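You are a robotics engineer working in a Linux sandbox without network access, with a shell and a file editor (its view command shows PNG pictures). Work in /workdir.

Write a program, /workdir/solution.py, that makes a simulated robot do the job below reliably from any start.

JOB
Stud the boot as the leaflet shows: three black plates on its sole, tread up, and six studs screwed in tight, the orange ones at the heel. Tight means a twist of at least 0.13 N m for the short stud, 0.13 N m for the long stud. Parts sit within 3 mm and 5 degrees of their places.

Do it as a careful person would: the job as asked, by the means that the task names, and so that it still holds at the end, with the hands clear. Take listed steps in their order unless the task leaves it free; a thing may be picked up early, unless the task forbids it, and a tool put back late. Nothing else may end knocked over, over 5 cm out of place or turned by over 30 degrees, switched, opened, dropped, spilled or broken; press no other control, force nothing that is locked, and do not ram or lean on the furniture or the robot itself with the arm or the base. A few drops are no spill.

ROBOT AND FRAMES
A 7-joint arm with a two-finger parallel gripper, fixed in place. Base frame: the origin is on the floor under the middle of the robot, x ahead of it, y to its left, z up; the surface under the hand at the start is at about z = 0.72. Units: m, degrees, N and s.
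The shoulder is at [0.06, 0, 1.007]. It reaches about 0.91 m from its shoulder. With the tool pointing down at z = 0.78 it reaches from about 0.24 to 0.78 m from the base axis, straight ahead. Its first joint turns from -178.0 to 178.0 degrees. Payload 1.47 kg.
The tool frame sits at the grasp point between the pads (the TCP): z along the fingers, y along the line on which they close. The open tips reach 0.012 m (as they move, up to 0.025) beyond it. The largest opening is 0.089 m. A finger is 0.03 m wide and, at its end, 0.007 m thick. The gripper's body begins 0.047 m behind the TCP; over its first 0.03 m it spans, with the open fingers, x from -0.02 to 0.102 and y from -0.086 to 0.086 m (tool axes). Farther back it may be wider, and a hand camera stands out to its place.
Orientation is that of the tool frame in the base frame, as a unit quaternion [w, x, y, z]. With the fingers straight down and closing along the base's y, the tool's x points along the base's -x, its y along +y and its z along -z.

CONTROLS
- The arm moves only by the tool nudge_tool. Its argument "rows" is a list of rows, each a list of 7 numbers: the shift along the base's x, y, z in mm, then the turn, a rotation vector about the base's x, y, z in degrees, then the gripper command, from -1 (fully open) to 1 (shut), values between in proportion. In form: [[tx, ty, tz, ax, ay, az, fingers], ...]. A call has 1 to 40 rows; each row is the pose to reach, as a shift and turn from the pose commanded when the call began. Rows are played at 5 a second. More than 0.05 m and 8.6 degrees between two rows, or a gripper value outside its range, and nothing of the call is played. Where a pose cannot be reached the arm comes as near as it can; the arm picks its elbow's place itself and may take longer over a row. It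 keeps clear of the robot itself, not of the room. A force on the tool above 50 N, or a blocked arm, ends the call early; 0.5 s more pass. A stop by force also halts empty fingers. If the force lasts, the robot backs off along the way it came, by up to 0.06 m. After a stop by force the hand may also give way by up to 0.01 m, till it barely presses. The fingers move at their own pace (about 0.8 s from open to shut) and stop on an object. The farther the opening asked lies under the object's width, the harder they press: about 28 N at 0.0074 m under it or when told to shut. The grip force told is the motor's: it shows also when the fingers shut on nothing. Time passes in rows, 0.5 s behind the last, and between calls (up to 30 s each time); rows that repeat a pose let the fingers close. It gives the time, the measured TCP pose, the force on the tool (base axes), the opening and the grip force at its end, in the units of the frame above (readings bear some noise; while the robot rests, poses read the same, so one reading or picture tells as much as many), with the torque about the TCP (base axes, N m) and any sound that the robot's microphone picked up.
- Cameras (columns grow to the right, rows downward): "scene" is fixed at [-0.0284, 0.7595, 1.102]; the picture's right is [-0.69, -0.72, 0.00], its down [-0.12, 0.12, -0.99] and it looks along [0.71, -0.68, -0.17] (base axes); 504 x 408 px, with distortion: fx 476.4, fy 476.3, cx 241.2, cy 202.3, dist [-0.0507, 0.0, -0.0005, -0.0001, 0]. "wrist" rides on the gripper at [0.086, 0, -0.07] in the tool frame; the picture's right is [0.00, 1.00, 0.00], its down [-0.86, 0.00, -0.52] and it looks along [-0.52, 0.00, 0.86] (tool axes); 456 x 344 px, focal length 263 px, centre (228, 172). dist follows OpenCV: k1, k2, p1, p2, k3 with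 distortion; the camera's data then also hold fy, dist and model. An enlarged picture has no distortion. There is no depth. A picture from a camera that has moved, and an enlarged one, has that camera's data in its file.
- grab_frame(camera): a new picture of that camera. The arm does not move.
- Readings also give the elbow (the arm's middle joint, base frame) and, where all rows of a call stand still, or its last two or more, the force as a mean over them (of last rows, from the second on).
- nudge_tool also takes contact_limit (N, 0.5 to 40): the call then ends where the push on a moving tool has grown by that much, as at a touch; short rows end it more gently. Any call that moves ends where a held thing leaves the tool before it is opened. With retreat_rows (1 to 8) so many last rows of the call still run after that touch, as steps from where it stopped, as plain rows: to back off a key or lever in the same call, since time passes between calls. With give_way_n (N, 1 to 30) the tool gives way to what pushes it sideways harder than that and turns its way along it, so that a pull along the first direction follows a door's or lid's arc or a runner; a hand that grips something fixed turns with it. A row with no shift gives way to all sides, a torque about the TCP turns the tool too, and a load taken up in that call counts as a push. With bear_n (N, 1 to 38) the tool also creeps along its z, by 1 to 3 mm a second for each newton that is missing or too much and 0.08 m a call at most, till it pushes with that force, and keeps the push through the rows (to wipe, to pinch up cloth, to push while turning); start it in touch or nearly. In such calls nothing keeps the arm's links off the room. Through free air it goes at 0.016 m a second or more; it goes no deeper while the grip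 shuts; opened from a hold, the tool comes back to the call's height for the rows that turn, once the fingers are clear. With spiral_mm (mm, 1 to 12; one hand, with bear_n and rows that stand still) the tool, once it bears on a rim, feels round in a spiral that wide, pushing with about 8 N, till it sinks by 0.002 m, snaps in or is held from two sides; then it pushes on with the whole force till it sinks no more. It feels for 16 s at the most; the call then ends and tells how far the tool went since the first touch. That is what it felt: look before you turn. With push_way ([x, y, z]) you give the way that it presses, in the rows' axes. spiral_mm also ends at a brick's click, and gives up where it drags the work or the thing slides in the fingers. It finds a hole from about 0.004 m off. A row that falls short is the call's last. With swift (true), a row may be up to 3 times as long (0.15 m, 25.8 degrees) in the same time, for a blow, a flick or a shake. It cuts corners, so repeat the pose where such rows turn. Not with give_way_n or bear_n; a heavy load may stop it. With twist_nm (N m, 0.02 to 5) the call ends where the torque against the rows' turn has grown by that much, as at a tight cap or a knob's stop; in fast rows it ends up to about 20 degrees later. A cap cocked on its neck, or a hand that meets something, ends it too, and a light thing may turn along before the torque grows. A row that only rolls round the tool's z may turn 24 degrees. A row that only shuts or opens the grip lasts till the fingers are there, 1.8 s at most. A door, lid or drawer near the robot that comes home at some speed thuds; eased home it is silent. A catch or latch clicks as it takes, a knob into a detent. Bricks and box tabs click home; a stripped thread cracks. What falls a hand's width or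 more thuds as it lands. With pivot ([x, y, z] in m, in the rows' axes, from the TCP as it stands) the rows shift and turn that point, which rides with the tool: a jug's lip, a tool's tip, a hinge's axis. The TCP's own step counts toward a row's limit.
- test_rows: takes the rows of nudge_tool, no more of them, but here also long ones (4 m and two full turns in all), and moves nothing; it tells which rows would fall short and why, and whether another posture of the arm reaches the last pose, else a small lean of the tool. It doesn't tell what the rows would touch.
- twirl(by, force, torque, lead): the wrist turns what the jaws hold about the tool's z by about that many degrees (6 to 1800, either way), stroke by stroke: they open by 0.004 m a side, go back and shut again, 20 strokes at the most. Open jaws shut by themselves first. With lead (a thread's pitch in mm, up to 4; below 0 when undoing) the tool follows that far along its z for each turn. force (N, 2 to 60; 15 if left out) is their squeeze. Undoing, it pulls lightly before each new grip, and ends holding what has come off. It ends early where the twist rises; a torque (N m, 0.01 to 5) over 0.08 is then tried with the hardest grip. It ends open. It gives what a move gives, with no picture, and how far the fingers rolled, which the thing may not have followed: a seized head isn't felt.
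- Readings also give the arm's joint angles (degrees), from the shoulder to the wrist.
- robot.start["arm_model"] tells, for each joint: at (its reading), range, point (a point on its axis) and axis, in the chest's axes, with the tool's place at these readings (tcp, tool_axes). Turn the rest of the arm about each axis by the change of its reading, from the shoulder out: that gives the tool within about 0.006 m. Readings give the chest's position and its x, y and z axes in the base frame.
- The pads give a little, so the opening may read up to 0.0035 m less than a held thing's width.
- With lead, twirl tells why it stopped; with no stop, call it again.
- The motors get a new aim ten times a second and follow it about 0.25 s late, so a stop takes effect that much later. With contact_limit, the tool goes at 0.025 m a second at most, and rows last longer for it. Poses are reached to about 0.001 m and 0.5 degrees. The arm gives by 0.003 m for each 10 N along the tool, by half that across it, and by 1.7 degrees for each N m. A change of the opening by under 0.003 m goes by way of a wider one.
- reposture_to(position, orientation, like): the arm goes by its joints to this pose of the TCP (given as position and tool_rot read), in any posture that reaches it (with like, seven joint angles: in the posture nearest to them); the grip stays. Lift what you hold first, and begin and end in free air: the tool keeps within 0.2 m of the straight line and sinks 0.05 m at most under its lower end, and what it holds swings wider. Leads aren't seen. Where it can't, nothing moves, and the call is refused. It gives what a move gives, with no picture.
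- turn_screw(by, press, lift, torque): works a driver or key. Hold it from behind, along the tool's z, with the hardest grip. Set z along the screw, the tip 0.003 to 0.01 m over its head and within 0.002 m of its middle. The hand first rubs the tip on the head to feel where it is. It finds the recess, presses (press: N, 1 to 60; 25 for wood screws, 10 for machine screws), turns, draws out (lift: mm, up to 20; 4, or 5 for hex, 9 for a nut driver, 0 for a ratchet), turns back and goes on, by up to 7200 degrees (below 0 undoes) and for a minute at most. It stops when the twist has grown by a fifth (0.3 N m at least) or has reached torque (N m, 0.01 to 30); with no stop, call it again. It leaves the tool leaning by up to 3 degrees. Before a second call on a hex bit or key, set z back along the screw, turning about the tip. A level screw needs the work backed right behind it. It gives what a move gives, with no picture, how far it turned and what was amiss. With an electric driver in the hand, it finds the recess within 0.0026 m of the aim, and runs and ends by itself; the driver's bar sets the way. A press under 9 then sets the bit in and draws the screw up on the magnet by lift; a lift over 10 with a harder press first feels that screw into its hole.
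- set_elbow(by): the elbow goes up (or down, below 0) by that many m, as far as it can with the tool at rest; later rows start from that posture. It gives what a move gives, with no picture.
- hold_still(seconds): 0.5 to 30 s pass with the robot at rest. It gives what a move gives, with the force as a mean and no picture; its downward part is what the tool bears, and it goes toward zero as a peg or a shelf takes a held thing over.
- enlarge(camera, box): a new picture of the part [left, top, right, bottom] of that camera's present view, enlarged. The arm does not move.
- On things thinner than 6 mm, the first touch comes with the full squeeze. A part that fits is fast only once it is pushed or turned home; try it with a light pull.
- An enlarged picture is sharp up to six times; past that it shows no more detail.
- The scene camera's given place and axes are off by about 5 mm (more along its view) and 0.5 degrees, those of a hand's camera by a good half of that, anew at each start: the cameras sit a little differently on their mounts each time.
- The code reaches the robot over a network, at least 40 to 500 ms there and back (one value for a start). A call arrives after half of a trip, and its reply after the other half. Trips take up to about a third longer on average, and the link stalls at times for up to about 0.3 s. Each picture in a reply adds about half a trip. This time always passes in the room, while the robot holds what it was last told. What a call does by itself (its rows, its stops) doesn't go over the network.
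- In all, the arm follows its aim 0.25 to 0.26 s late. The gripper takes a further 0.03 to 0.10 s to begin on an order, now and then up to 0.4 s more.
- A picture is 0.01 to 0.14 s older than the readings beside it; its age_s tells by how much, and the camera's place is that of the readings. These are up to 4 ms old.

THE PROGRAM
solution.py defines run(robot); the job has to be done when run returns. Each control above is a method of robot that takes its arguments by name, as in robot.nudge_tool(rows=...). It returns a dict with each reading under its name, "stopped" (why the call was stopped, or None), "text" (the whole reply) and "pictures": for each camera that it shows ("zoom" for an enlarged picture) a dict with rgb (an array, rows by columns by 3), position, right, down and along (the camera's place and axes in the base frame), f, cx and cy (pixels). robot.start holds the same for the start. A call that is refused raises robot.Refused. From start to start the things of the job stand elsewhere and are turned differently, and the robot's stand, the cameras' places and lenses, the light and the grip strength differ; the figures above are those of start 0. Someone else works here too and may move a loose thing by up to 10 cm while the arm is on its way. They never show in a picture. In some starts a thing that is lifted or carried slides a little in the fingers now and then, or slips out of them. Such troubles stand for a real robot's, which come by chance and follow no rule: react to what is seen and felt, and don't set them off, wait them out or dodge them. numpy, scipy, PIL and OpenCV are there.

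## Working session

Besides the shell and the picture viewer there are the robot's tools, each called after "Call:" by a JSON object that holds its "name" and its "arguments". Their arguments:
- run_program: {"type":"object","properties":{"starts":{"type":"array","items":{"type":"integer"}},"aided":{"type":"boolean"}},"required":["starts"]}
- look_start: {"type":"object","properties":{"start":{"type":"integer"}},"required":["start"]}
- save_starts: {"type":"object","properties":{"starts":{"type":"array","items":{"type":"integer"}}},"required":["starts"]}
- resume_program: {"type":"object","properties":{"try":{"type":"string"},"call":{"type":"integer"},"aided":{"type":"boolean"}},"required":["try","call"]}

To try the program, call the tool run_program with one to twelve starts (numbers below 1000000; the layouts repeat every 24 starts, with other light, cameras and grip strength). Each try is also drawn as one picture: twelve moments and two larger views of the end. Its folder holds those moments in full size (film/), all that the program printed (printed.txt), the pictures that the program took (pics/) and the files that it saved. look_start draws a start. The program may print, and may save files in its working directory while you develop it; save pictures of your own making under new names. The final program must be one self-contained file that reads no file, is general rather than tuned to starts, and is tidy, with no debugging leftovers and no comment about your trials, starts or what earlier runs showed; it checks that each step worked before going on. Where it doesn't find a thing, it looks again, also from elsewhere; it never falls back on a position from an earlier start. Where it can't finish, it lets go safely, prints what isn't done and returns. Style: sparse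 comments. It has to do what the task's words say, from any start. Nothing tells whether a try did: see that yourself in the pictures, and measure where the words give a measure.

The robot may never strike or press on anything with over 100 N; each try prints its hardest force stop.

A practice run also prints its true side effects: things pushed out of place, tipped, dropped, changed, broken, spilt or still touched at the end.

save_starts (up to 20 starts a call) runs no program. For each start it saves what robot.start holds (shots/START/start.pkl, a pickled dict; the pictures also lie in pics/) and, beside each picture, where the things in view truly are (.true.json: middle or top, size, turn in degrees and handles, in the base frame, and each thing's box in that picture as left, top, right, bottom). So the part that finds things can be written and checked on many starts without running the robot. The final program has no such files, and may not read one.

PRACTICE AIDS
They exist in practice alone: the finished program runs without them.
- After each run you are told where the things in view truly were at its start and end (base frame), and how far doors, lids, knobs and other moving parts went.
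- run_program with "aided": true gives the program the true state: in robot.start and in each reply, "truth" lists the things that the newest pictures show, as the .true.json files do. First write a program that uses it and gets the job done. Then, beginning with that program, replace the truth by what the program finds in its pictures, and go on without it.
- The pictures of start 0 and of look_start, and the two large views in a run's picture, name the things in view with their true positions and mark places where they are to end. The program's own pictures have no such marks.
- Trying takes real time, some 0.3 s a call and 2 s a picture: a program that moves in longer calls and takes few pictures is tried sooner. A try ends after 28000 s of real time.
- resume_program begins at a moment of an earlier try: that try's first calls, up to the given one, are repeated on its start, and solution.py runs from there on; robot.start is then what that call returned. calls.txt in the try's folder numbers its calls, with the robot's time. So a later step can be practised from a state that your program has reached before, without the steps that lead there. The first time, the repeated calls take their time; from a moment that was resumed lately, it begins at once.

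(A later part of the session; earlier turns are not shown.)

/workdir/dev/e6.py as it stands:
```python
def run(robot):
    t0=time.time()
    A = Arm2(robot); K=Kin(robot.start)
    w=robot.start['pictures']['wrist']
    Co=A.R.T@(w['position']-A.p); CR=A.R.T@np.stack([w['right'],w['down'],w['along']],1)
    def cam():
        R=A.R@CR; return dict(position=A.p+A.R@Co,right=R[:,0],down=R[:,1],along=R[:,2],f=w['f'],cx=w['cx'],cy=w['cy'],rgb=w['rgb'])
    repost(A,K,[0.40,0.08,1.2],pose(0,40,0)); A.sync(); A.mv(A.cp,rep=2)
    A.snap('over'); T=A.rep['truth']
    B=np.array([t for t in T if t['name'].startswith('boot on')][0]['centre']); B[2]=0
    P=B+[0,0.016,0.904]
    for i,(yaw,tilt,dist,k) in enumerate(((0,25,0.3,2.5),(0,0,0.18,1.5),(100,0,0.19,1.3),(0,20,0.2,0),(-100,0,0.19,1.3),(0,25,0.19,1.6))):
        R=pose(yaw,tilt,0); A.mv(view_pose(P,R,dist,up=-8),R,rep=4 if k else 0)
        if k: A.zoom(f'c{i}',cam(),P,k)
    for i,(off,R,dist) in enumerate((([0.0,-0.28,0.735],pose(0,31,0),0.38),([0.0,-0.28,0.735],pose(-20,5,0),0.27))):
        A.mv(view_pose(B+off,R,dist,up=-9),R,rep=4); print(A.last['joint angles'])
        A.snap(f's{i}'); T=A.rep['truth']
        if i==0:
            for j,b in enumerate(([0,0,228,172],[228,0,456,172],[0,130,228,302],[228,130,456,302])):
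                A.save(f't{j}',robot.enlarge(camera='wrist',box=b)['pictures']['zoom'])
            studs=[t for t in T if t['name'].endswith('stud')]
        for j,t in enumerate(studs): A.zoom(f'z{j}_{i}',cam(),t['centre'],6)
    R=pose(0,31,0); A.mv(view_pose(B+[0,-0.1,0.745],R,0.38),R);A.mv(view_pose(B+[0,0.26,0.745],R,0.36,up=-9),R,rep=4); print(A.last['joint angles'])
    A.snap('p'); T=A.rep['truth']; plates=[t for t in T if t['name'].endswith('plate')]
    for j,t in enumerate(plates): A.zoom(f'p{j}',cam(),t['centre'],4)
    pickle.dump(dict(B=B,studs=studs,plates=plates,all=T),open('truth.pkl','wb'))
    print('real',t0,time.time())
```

View /workdir/pics/a.png

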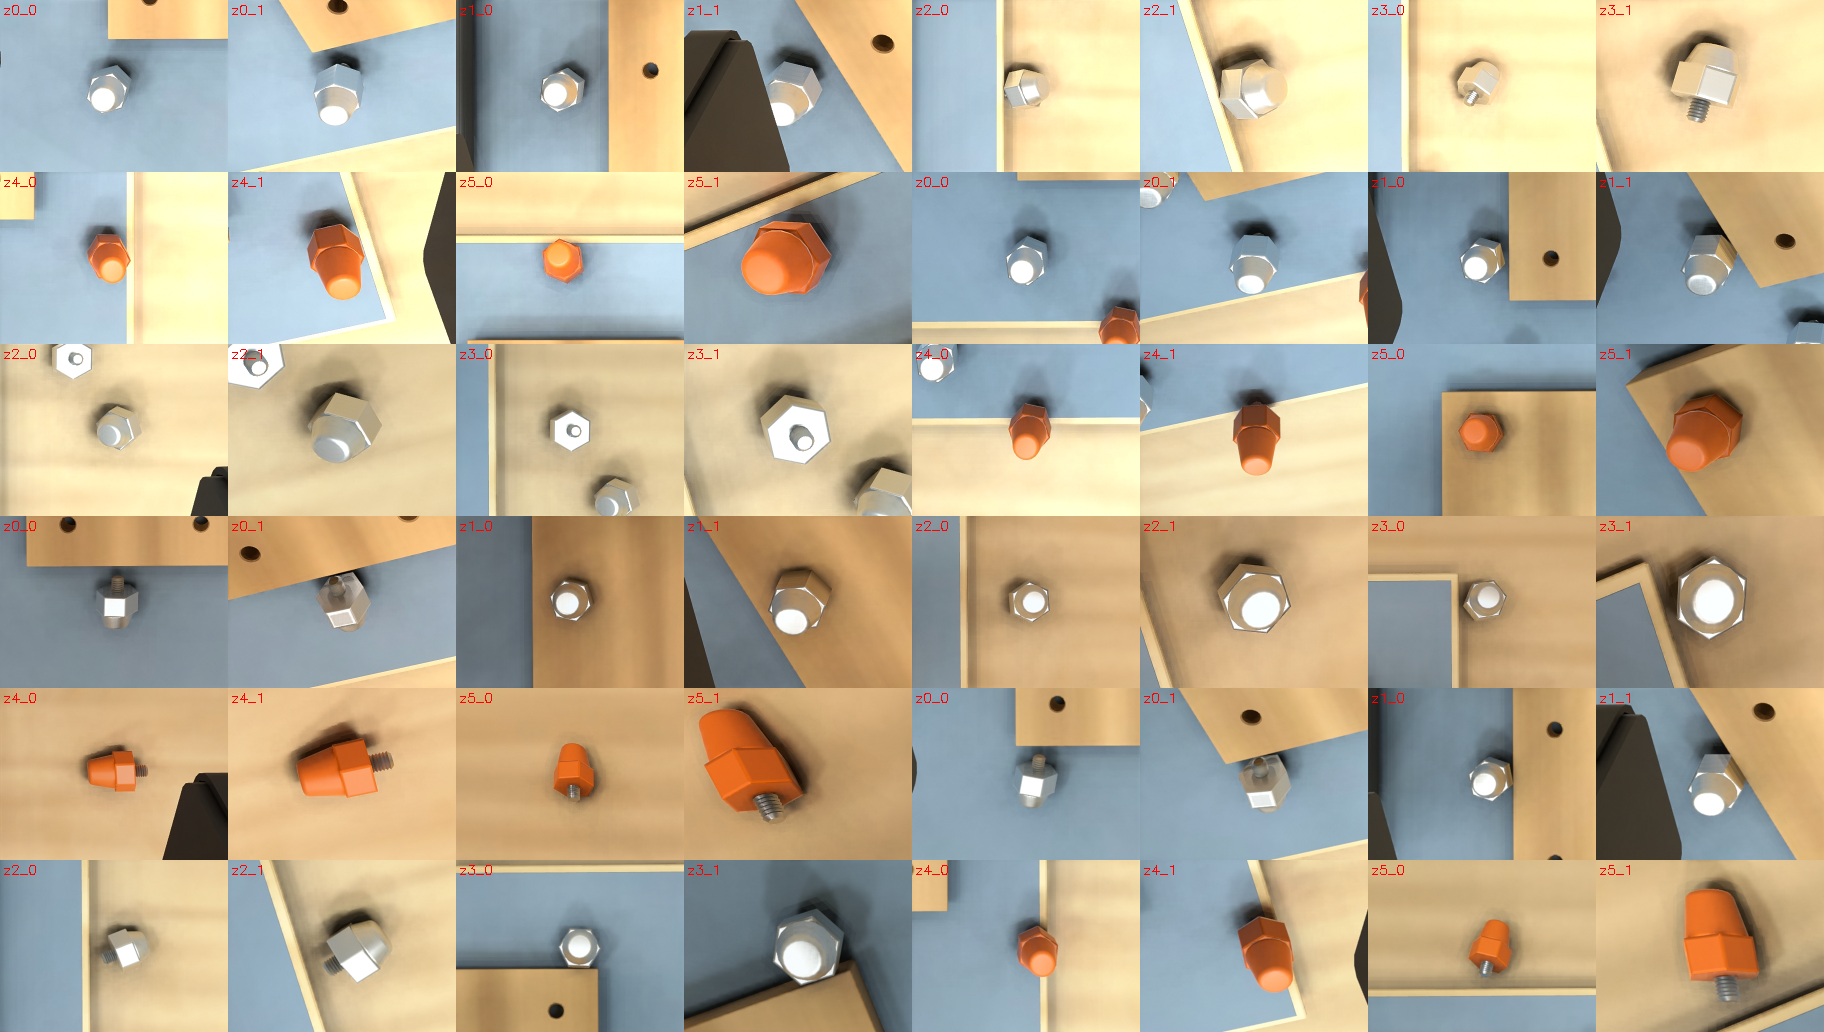

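```bash
mkdir -p /workdir/src; cd /workdir; cat > src/a_common.py <<'EOF'
"""Studs the boot: heel, ball and toe plate, then the long and the short studs."""
import itertools
from dataclasses import dataclass

import cv2
import numpy as np
from scipy.optimize import least_squares
from scipy.spatial.transform import Rotation

MM = 0.001
X, Y, Z = np.eye(3)
FULL_OPEN = 0.089

# The workstation in the boot's frame: y toward the heel, z up from the table.
TABLE_Z, MAT, BLOCK_TOP, SOLE, PLATE_TOP, RING = 0.72, 0.011, 0.023, 0.177, 0.185, 0.1837
BOARD = np.array([0.145, 0.34])
BLOCK_MID, BLOCK_HALF = np.array([0.012, -0.241]), np.array([0.082, 0.051])
HOLES = np.array([[x, y, BLOCK_TOP] for x in (-0.05, 0.012, 0.074) for y in (-0.272, -0.21)])
SOCKETS = np.array([[mid + side * half, y, RING] for mid, half, y in (
    (0.0, 0.0217, 0.1022), (-0.001, 0.0243, -0.0175), (-0.0033, 0.02825, -0.0693)) for side in (-1, 1)])

SHANK, SHANK_R, HEX_HEIGHT, HEX_FLAT = 0.006, 0.003, 0.009, 0.0085
PLATE_THICK = 0.008


class Failed(Exception):
    """A step that did not work."""


def unit(v):
    v = np.asarray(v, float)
    return v / np.maximum(np.linalg.norm(v, axis=-1, keepdims=True), 1e-12)


def turn(degrees):
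    return Rotation.from_rotvec(degrees, degrees=True).as_matrix()


def turn_of(R):
    return Rotation.from_matrix(R).as_rotvec(degrees=True)


def heading(degrees):
    return np.array([np.cos(np.radians(degrees)), np.sin(np.radians(degrees)), 0.0])


def bearing(v):
    return np.degrees(np.arctan2(v[1], v[0]))


def angle(a, b):
    return np.degrees(np.arccos(np.clip(unit(a) @ unit(b), -1, 1)))


def wrap(degrees):
    return (degrees + 180) % 360 - 180


def hand(yaw, lean=0.0, toward=0.0):
    """Tool axes: the camera's side faces `yaw`, the fingers lean from straight down `toward` a bearing."""
    return turn(lean * heading(toward - 90)) @ turn(yaw * Z) @ np.diag([1.0, -1.0, -1.0])


@dataclass(eq=False)
class Pose:
    p: np.ndarray
    R: np.ndarray

    def __matmul__(self, other):
        if isinstance(other, Pose):
            return Pose(self.p + self.R @ other.p, self.R @ other.R)
        return self.p + np.asarray(other) @ self.R.T

    def inv(self):
        return Pose(-self.R.T @ self.p, self.R.T)

    def shifted(self, by):
        return Pose(self.p + by, self.R)

    def turned(self, degrees, about=None):
        Q, about = turn(degrees), self.p if about is None else about
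        return Pose(about + Q @ (self.p - about), Q @ self.R)


def tip_reach(width):
    """How far the fingertips stand beyond the TCP at this opening."""
    return np.sqrt(0.055 ** 2 - (width / 2 - 0.009035) ** 2) - 0.03004


def hand_boxes(width):
    """The hand as boxes (low corner, high corner) in the tool frame; the first four are the fingers."""
    y, tip = width / 2, tip_reach(width)
    paired = [((-0.016, y, tip - 0.041), (0.016, y + 0.007, tip)),
              ((-0.009, y + 0.007, tip - 0.042), (0.009, y + 0.013, tip - 0.009)),
              ((-0.015, y + 0.003, tip - 0.066), (0.015, y + 0.021, tip - 0.040)),
              ((-0.007, y + 0.015, tip - 0.072), (0.007, y + 0.034, tip - 0.050)),
              ((-0.007, 0.045, -0.085), (0.007, 0.057 + 0.67 * y, tip - 0.062))]
    boxes = [box for lo, hi in paired
             for box in ((lo, hi), ((lo[0], -hi[1], lo[2]), (hi[0], -lo[1], hi[2])))]
    boxes += [((-0.026, -0.051, -0.08), (0.026, 0.051, -0.047)),
              ((-0.037, -0.051, -0.16), (0.037, 0.051, -0.08)),
              ((-0.045, -0.048, -0.29), (0.045, 0.048, -0.16)),
              ((-0.059, -0.018, -0.122), (-0.034, 0.018, -0.083)),
              ((0.072, -0.017, -0.104), (0.11, 0.017, -0.066)),
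              ((0.035, -0.006, -0.13), (0.075, 0.006, -0.092))]
    return np.array(boxes)


def corners(box):
    return np.array(list(itertools.product(*np.transpose(box))))


EOF
cat > src/b_view.py <<'EOF'
class View:
    """A picture of the wrist camera. `mount` is the camera's error: shift (m) and turn (degrees)."""

    def __init__(self, picture, tool, width, mount):
        self.rgb = picture["rgb"].astype(np.float32)
        self.size = np.array(self.rgb.shape[1::-1])
        self.f, self.centre = picture["f"], np.array([picture["cx"], picture["cy"]]) - 0.5
        u, _, v = np.linalg.svd(np.stack([picture[k] for k in ("right", "down", "along")], 1))
        self.told, self.tool = Pose(np.array(picture["position"]), u @ v), tool
        self.correct(mount)
        self.hidden = self.cover(hand_boxes(width)[:8])
        self.edge_maps = {}

    def correct(self, mount):
        self.camera = self.told @ Pose(mount[:3], turn(mount[3:]))

    def cover(self, boxes):
        mask = np.zeros(self.rgb.shape[:2], np.uint8)
        for box in boxes:
            outline = cv2.convexHull(self.pixel(self.tool @ corners(box)).round().astype(np.int32))
            cv2.fillConvexPoly(mask, outline, 1)
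        return mask

    def pixel(self, points):
        d = (np.asarray(points) - self.camera.p) @ self.camera.R
        return self.centre + self.f * d[..., :2] / np.maximum(d[..., 2:], 0.01)

    def on_level(self, pixels, z):
        xy = (np.asarray(pixels, float) - self.centre) / self.f
        ray = np.concatenate([xy, np.ones_like(xy[..., :1])], -1) @ self.camera.R.T
        return self.camera.p + ray * (z - self.camera.p[2]) / ray[..., 2:]

    def scale(self, point):
        """Pixels per metre at a point."""
        return self.f / ((point - self.camera.p) @ self.camera.R[:, 2])

    def sample(self, image, pixels):
        flat = np.asarray(pixels, np.float32).reshape(-1, pixels.shape[-2], 2)
        out = cv2.remap(image, flat, None, cv2.INTER_LINEAR, borderMode=cv2.BORDER_REPLICATE)
        return out.reshape(pixels.shape[:-1] + image.shape[2:])

    def shows(self, pixels):
        inside = ((pixels > 1) & (pixels < self.size - 2)).all(-1)
        u, v = np.moveaxis(np.clip(pixels, 0, self.size - 1).astype(int), -1, 0)
        return inside & (self.hidden[v, u] == 0)

    def plan(self, middle, half, step):
        """The level through `middle` seen from straight above: colours, points and where it shows."""
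        xs, ys = (np.arange(-round(h / step), round(h / step) + 1) * step for h in np.broadcast_to(half, 2))
        points = middle + np.stack(np.meshgrid(xs, ys, [0.0], indexing="ij"), -1)[:, :, 0]
        pixels = self.pixel(points)
        return self.sample(self.rgb, pixels), points, self.shows(pixels)

    def edges(self, blur):
        """Edge direction as a doubled angle, with a length near 1 wherever there is a clear edge."""
        if blur not in self.edge_maps:
            image = cv2.GaussianBlur(np.log(self.rgb + 25), (0, 0), 1.0)
            gx, gy = (cv2.Sobel(image, cv2.CV_32F, *d, scale=1 / 8) for d in ((1, 0), (0, 1)))
            xx, yy, xy = (gx * gx).mean(2), (gy * gy).mean(2), (gx * gy).mean(2)
            floor = max(4 * np.median(xx + yy), 0.006 ** 2)
            power = np.sqrt(xx + yy)
            ridge = power / (cv2.dilate(power, np.ones((5, 5))) + 1e-6)
            field = np.dstack([xx - yy, 2 * xy]) * (ridge ** 2 / (xx + yy + floor))[..., None]
            self.edge_maps[blur] = cv2.GaussianBlur(field, (0, 0), blur) if blur else field
        return self.edge_maps[blur]


def blueness(rgb):
    return (rgb[..., 2] - rgb[..., 0]) / (rgb[..., 2] + rgb[..., 0] + 10)


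def find_board(view):
    """The blue board's pose (either end may be the heel's) and whether all of it shows."""
    below = np.append(view.camera.p[:2], TABLE_Z + MAT)
    rgb, points, shows = view.plan(below, 0.7, 0.003)
    mask = cv2.morphologyEx(((blueness(rgb) > 0.02) & shows).astype(np.uint8), cv2.MORPH_OPEN, np.ones((3, 3)))
    count, labels, stats, _ = cv2.connectedComponentsWithStats(mask)
    best = None
    for k in np.nonzero(stats[1:, 4] * 0.003 ** 2 > 0.02)[0] + 1:
        middle, sides, yaw = cv2.minAreaRect(points[labels == k][:, :2].astype(np.float32))
        misfit = np.abs(np.sort(sides) - 2 * BOARD + 0.008).max()
        if best is None or misfit < best[0]:
            best = misfit, Pose(np.append(middle, TABLE_Z), turn((yaw + 90 * (sides[0] > sides[1])) * Z))
    return (None, False) if best is None else (best[1], best[0] < 0.025)


def ring_match(view, middle, half, step):
    """How well each point of a level matches the brass rim of a socket."""
    pad = round(0.008 / step)
    rgb, points, shows = view.plan(middle, np.add(half, pad * step), step)
    hue = (rgb[..., 1] - rgb[..., 2]) / (np.abs(rgb[..., 0] - rgb[..., 2]) + 10)
    brown = blueness(rgb) < -0.3
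    hue = np.clip(hue - np.median(hue[brown] if brown.any() else hue), 0, 0.14) * (blueness(rgb) < -0.15)
    radius = np.hypot(*np.mgrid[-pad:pad + 1, -pad:pad + 1]) * step
    rim = np.clip((0.0058 - radius) / 0.0004 + 0.5, 0, 1) * np.clip((radius - 0.0032) / 0.0004 + 0.5, 0, 1)
    match = cv2.matchTemplate(hue.astype(np.float32), rim.astype(np.float32), cv2.TM_CCOEFF_NORMED)
    whole = cv2.erode(shows.astype(np.uint8), (radius < 0.007).astype(np.uint8))[pad:-pad, pad:-pad]
    return np.nan_to_num(match) * whole, points[pad:-pad, pad:-pad]


def find_ring(view, near, within=0.008):
    """The middle of a socket's rim on the level of `near`, or None."""
    step = 0.0002
    match, points = ring_match(view, near, within, step)
    i, j = np.unravel_index(match.argmax(), match.shape)
    if match[i, j] < 0.55 or not (0 < i < len(match) - 1 and 0 < j < len(match) - 1):
        return None
    lines = match[i - 1:i + 2, j], match[i, j - 1:j + 2]
    if min(map(min, lines)) <= 0:
        return None
    return points[i, j] + step * np.array([(a - c) / (2 * (a + c - 2 * b) - 1e-9) for a, b, c in lines] + [0])


def find_boot(view, board):
    """The boot's frame from the pattern of its sockets, or None."""
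    step = 0.0005
    match, points = ring_match(view, board.p + RING * Z, 0.15, step)
    match = cv2.dilate(match, np.ones((5, 5)))
    shifts = np.stack(np.mgrid[-60:61, -60:61], -1).reshape(-1, 1, 2)
    best = 0.45, None
    for yaw in np.add.outer([0, 180], np.arange(-5, 5.1, 0.5)).ravel():
        R = turn(yaw * Z) @ board.R
        cells = shifts + np.round((SOCKETS @ R.T)[:, :2] / step).astype(int) + len(match) // 2
        score = match[cells[..., 0], cells[..., 1]].mean(1)
        if score.max() > best[0]:
            best = score.max(), Pose(board.p + np.append(shifts[score.argmax(), 0] * step, 0), R)
    return best[1]


def calibrate(views, boot):
    """Fits the camera's mounting error and the boot's frame to the sockets in several views."""
    sightings = []
    for view in views:
        rings = [(k, find_ring(view, socket, 0.009)) for k, socket in enumerate(boot @ SOCKETS)]
        rings = [(k, view.pixel(ring)) for k, ring in rings if ring is not None]
        if len(rings) >= 3:
            sightings.append((view, *map(np.array, zip(*rings))))
    if len(sightings) < 4:
        raise Failed("the sockets show in too few views")

    def frame(x):
        return Pose(boot.p + x[6:9] * MM, turn(x[9] * Z) @ boot.R)

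    def residuals(x):
        out = [x[:3] / 3, x[3:6] / 0.3, x[10:] / 0.1]
        for (view, which, pixels), wobble in zip(sightings, x[10:].reshape(-1, 3)):
            view.correct(np.r_[(x[:3] + wobble) * MM, x[3:6]])
            error = view.pixel(frame(x) @ SOCKETS[which]) - pixels
            out.append(error.ravel() / view.scale(frame(x) @ (RING * Z)) / 0.0001)
        return np.concatenate(out)

    fit = least_squares(residuals, np.zeros(10 + 3 * len(sightings)), loss="soft_l1", f_scale=2)
    if np.median(np.abs(fit.fun[6:])) > 3:
        raise Failed("the views of the sockets do not agree")
    return np.r_[fit.x[:3] * MM, fit.x[3:6]], frame(fit.x)


EOF
cat > dev/lib.py <<'EOF'
import glob,pickle,time,sys,os
for f in sorted(glob.glob('/workdir/src/[a-y]_*.py')): exec(compile(open(f).read(),f,'exec'))
np.set_printoptions(precision=4, suppress=True, linewidth=200)
def load(f,mount=np.zeros(6),w=None):
    d=pickle.load(open(f,'rb')); v=View(d['pic'],Pose(d['p'],d['R']),w or d['w'] or 0.089,mount); v.truth=d.get('truth'); return v
def show(ims,n=4,f='/workdir/pics/a.png'):
    ims=[np.clip(i,0,255).astype(np.uint8) for i in ims]; ims=[np.dstack([i]*3) if i.ndim==2 else i for i in ims]
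    h=max(i.shape[0] for i in ims); w=max(i.shape[1] for i in ims)
    ims=[cv2.copyMakeBorder(i,0,h-i.shape[0],0,w-i.shape[1],0) for i in ims]
    while len(ims)%n: ims.append(ims[0]*0)
    cv2.imwrite(f,np.vstack([np.hstack(ims[i:i+n]) for i in range(0,len(ims),n)])[...,::-1])
EOF
cat > /tmp/t.py <<'EOF'
exec(open('/workdir/dev/lib.py').read())
res=[];cal={}
for s in (8,15,13,6):
    D=f'/workdir/runs/009_start{s}/'; T=pickle.load(open(D+'truth.pkl','rb'))
    b,ok=find_board(load(D+'over.pkl')); print(s,T['B'],b.p,bearing(b.R[:,0]),ok)
    V=[load(D+f'c{i}.pkl') for i in (0,1,2,4,5)]
    t=time.time(); boot=find_boot(V[0],b); print('  ',boot.p,bearing(boot.R[:,0]),time.time()-t)
    m,boot=calibrate(V,boot); print('  ',m[:3]*1000,m[3:],(boot.p-T['B'])*1000,bearing(boot.R[:,0]),time.time()-t); cal[s]=(m,boot.p,boot.R)
    E=[]
    for v in V:
        v.correct(m); E.append([ (lambda r: np.full(2,np.nan) if r is None else (r-P)[:2]*1000)(find_ring(v,P)) for P in boot@SOCKETS])
    E=np.array(E); print('  ',np.nanmean(E,0).round(2).tolist(),np.nanstd(E,0).mean().round(2),np.isnan(E[...,0]).sum(1))
    v=load(D+'s0.pkl',m)
    for H in boot@HOLES:
        rgb,P,sh=v.plan(H,0.008,0.0002); g=rgb.sum(2); w=np.clip(np.median(g)*0.7-g,0,np.median(g)*0.2)
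        print(((P*w[...,None]).sum((0,1))/max(w.sum(),1e-9)-H)[:2].round(4)*1000,end='')
    print()
pickle.dump(cal,open('/workdir/dev/cal.pkl','wb'))
EOF
python3 /tmp/t.py
```

```text
8 [0.605 0.12  0.   ] [0.6021 0.1213 0.72  ] 180.0 True
   [0.6031 0.1213 0.72  ] -1.4033418597069752e-14 0.26819658279418945
   [ 1.3158 -1.4547  0.8534] [-0.0303  0.1649  0.2568] [ -0.3812  -0.2512 719.7392] 0.21388014188261348 1.3557121753692627
   [[0.19, 0.29], [-0.16, 0.14], [0.34, -0.6], [0.08, -0.85], [-0.06, 0.51], [-0.26, 0.23]] 0.15 [0 3 1 1 2]
[-1.3 -0.1][-0.8  0.1][-1.3 -0.6][-1.  -0.2][-1.2 -0.8][-1.  -0.7]
15 [ 0.605 -0.03   0.   ] [ 0.607  -0.0295  0.72  ] 0.44414755702018743 True
   [ 0.6065 -0.03    0.72  ] 0.44414755702018743 0.2964644432067871
   [0.3137 1.6663 0.3353] [0.1472 0.1771 0.3042] [  1.2925  -0.2029 720.3468] 0.4592023534059365 1.29618239402771
   [[0.21, 0.48], [-0.11, 0.22], [0.42, -0.62], [0.1, -0.88], [-0.05, 0.52], [-0.28, 0.25]] 0.15 [0 2 1 1 2]
[-2.5 -0.3][-2.1 -0.4][-2.4 -0.8][-2.1 -0.6][-2.7 -0.9][ 3.6 -5.9]
13 [0.605 0.02  0.   ] [0.6052 0.0193 0.72  ] 180.0 True
   [0.6057 0.0203 0.72  ] -1.4033418597069752e-14 0.3413810729980469
   [-1.1639  1.3792 -1.5018] [0.1616 0.3717 0.3466] [  0.2349  -0.0519 720.8025] 0.0026069332467949903 1.3606338500976562
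   [[-0.07, 0.68], [-0.18, 0.36], [0.32, -0.36], [0.06, -0.67], [-0.14, 0.99], [-0.26, 0.41]] 0.27 [0 2 2 1 2]
[-0.5 -0.5][ 0.1 -0.6][-0.7 -0.7][ 5.  -0.4][-0.4 -1.2][-0.3 -1.2]
6 [0.605 0.02  0.   ] [0.6023 0.0126 0.72  ] 180.0 True
   [0.6018 0.0161 0.72  ] 0.49999999999998035 0.3486764430999756
   [-3.0446 -0.6636  2.6927] [ 0.1892 -0.0212  0.3285] [ -0.5237  -0.0435 719.735 ] 0.29691917345466634 1.5595436096191406
   [[0.26, 0.49], [-0.14, 0.26], [0.33, -0.41], [0.02, -0.71], [-0.1, 0.7], [-0.31, 0.44]] 0.2 [0 3 1 1 2]
[-1.8  0.1][-1.3  0.1][-1.7 -0.5][-1.5 -0.4][-2.  -0.9][-1.6 -0.9]
```

```bash
cd /workdir; cat > /tmp/t.py <<'EOF'
exec(open('/workdir/dev/lib.py').read())
cal=pickle.load(open('/workdir/dev/cal.pkl','rb'))
data=[]
for s in (8,15,13,6):
    D=f'/workdir/runs/009_start{s}/'; m,p,R=cal[s]; boot=Pose(p,R); T=pickle.load(open(D+'truth.pkl','rb'))
    ob=[]
    for n in ('c0','c1','c2','c4','c5','p','over'):
        v=load(D+n+'.pkl',m)
        r=[(k,find_ring(v,P,0.003)) for k,P in enumerate(boot@SOCKETS)]; r=[(k,v.pixel(x)) for k,x in r if x is not None]
        if r: ob.append((v,*map(np.array,zip(*r)),n))
    data.append((s,T['B'],ob))
def res(x,pr=False):
    S=SOCKETS+x[:18].reshape(6,3)*MM; out=[x[:18]/2,(x[2:18:3]-x[2:18:3].mean())/0.01]
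    for (s,B,ob),y in zip(data,x[18:].reshape(4,-1)):
        fr=Pose(B+[0,0,.72]+y[6:9]*MM,turn(y[9]*Z)); out+=[y[:3]/3,y[3:6]/.3,y[6:8]/0.5,y[8:9]/0.05,y[9:]/0.01]
        if pr: print(s,y.round(2))
        for v,k,px,n in ob:
            v.correct(np.r_[y[:3]*MM,y[3:6]]); e=(v.pixel(fr@S[k])-px); out.append(e.ravel()/0.3)
            if pr: print('   ',n,k,(e/v.scale(fr@S[0])*1000).round(2).tolist())
    return np.concatenate(out)
f=least_squares(res,np.zeros(58),loss='soft_l1'); res(f.x,True); print((SOCKETS*1000+f.x[:18].reshape(6,3)).round(2))
EOF
python3 /tmp/t.py
```

```text
8 [ 2.07 -1.11  1.32 -0.   -0.07  0.11 -0.38 -0.17 -0.02 -0.  ]
    c0 [0 1 2 3 4 5] [[0.05, 0.02], [-0.02, 0.08], [-0.11, -0.0], [-0.05, 0.16], [-0.06, 0.04], [0.07, 0.02]]
    c1 [2 3 5] [[0.05, -0.03], [0.01, 0.04], [0.02, 0.07]]
    c2 [1 2 3 4 5] [[-0.11, 0.03], [-0.03, -0.03], [0.02, -0.0], [0.03, 0.02], [0.01, 0.02]]
    c4 [0 1 2 3 5] [[0.25, 0.31], [0.05, 0.51], [0.04, -0.14], [-0.02, 0.06], [-0.04, -0.0]]
    c5 [1 2 3 5] [[0.13, -0.06], [-0.07, -0.12], [0.06, -0.15], [-0.05, -0.11]]
    p [0 1] [[-0.04, -0.01], [-0.08, 0.05]]
    over [0 1 2 3 4 5] [[0.17, -0.35], [0.02, -0.46], [-0.01, -0.52], [-0.09, -0.5], [-0.06, -0.8], [0.12, -0.01]]
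15 [ 0.96  1.44  1.34  0.08  0.01  0.37  1.3  -0.18  0.   -0.  ]
    c0 [0 1 2 3 4 5] [[-0.01, 0.05], [-0.06, 0.14], [0.05, 0.1], [0.11, 0.18], [0.07, -0.03], [0.09, -0.04]]
    c1 [1 2 3 5] [[-0.24, -0.11], [-0.16, 0.05], [-0.05, -0.02], [-0.16, 0.03]]
    c2 [1 2 3 4 5] [[0.08, 0.13], [-0.01, -0.1], [-0.0, -0.09], [-0.02, -0.07], [-0.05, -0.02]]
    c4 [0 1 2 3 5] [[-0.11, -0.16], [-0.03, 0.11], [0.05, -0.11], [-0.01, 0.06], [0.0, 0.04]]
    c5 [1 2 3 5] [[0.1, 0.02], [0.07, -0.08], [0.08, -0.09], [0.11, -0.04]]
    p [0 1] [[-0.13, 0.15], [-0.11, 0.21]]
    over [0 1 2 3 4 5] [[-0.14, 0.01], [-0.06, -0.31], [-0.06, -0.12], [-0.19, -0.24], [0.01, -0.55], [-0.15, -0.08]]
13 [ 0.04  1.33  0.12  0.13  0.   -0.02  0.22  0.26  0.02  0.  ]
    c0 [0 1 2 3 4 5] [[0.04, -0.02], [0.07, 0.01], [-0.0, -0.06], [0.02, 0.16], [0.02, -0.04], [-0.06, 0.03]]
    c1 [1 2 3 5] [[-0.02, -0.36], [0.13, -0.06], [0.09, -0.09], [0.29, -0.02]]
    c2 [2 3 4 5] [[-0.02, -0.01], [0.14, -0.01], [-0.05, 0.03], [0.1, 0.09]]
    c4 [0 1 2 3 5] [[-0.05, -0.17], [0.03, -0.11], [-0.06, -0.17], [0.04, -0.03], [0.04, 0.08]]
    c5 [1 2 3 5] [[-0.42, 0.15], [-0.24, 0.25], [-0.24, 0.12], [-0.05, 0.18]]
    p [0 1] [[0.02, -0.1], [-0.14, -0.07]]
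    over [0 1 4 5] [[-0.09, -0.34], [0.02, -0.02], [0.03, 0.03], [0.21, 0.13]]
6 [-2.04 -0.13  2.75  0.28 -0.3   0.19 -0.51  0.13 -0.01  0.  ]
    c0 [0 1 2 3 4 5] [[-0.02, -0.02], [0.02, 0.03], [-0.01, 0.05], [0.09, 0.12], [-0.02, 0.02], [-0.07, 0.03]]
    c1 [1 2 3] [[0.01, -0.38], [0.03, -0.32], [-0.13, -0.31]]
    c2 [1 2 3 4 5] [[-0.13, 0.05], [-0.13, -0.05], [-0.11, 0.01], [-0.08, -0.01], [-0.01, 0.14]]
    c4 [0 1 2 3 5] [[0.09, 0.09], [0.04, 0.21], [-0.02, 0.12], [-0.01, 0.22], [0.11, 0.2]]
    c5 [1 2 3 5] [[0.08, -0.01], [0.08, -0.03], [0.11, -0.04], [0.07, -0.03]]
    over [0 1 3 5] [[-0.12, -1.2], [-0.26, -1.18], [-0.01, -1.22], [-0.12, -0.74]]
[[-22.13 102.21 183.91]
 [ 20.88 102.29 183.91]
 [-24.68 -18.11 183.91]
 [ 23.41 -18.06 183.91]
 [-31.04 -68.51 183.91]
 [ 25.01 -68.49 183.91]]
```

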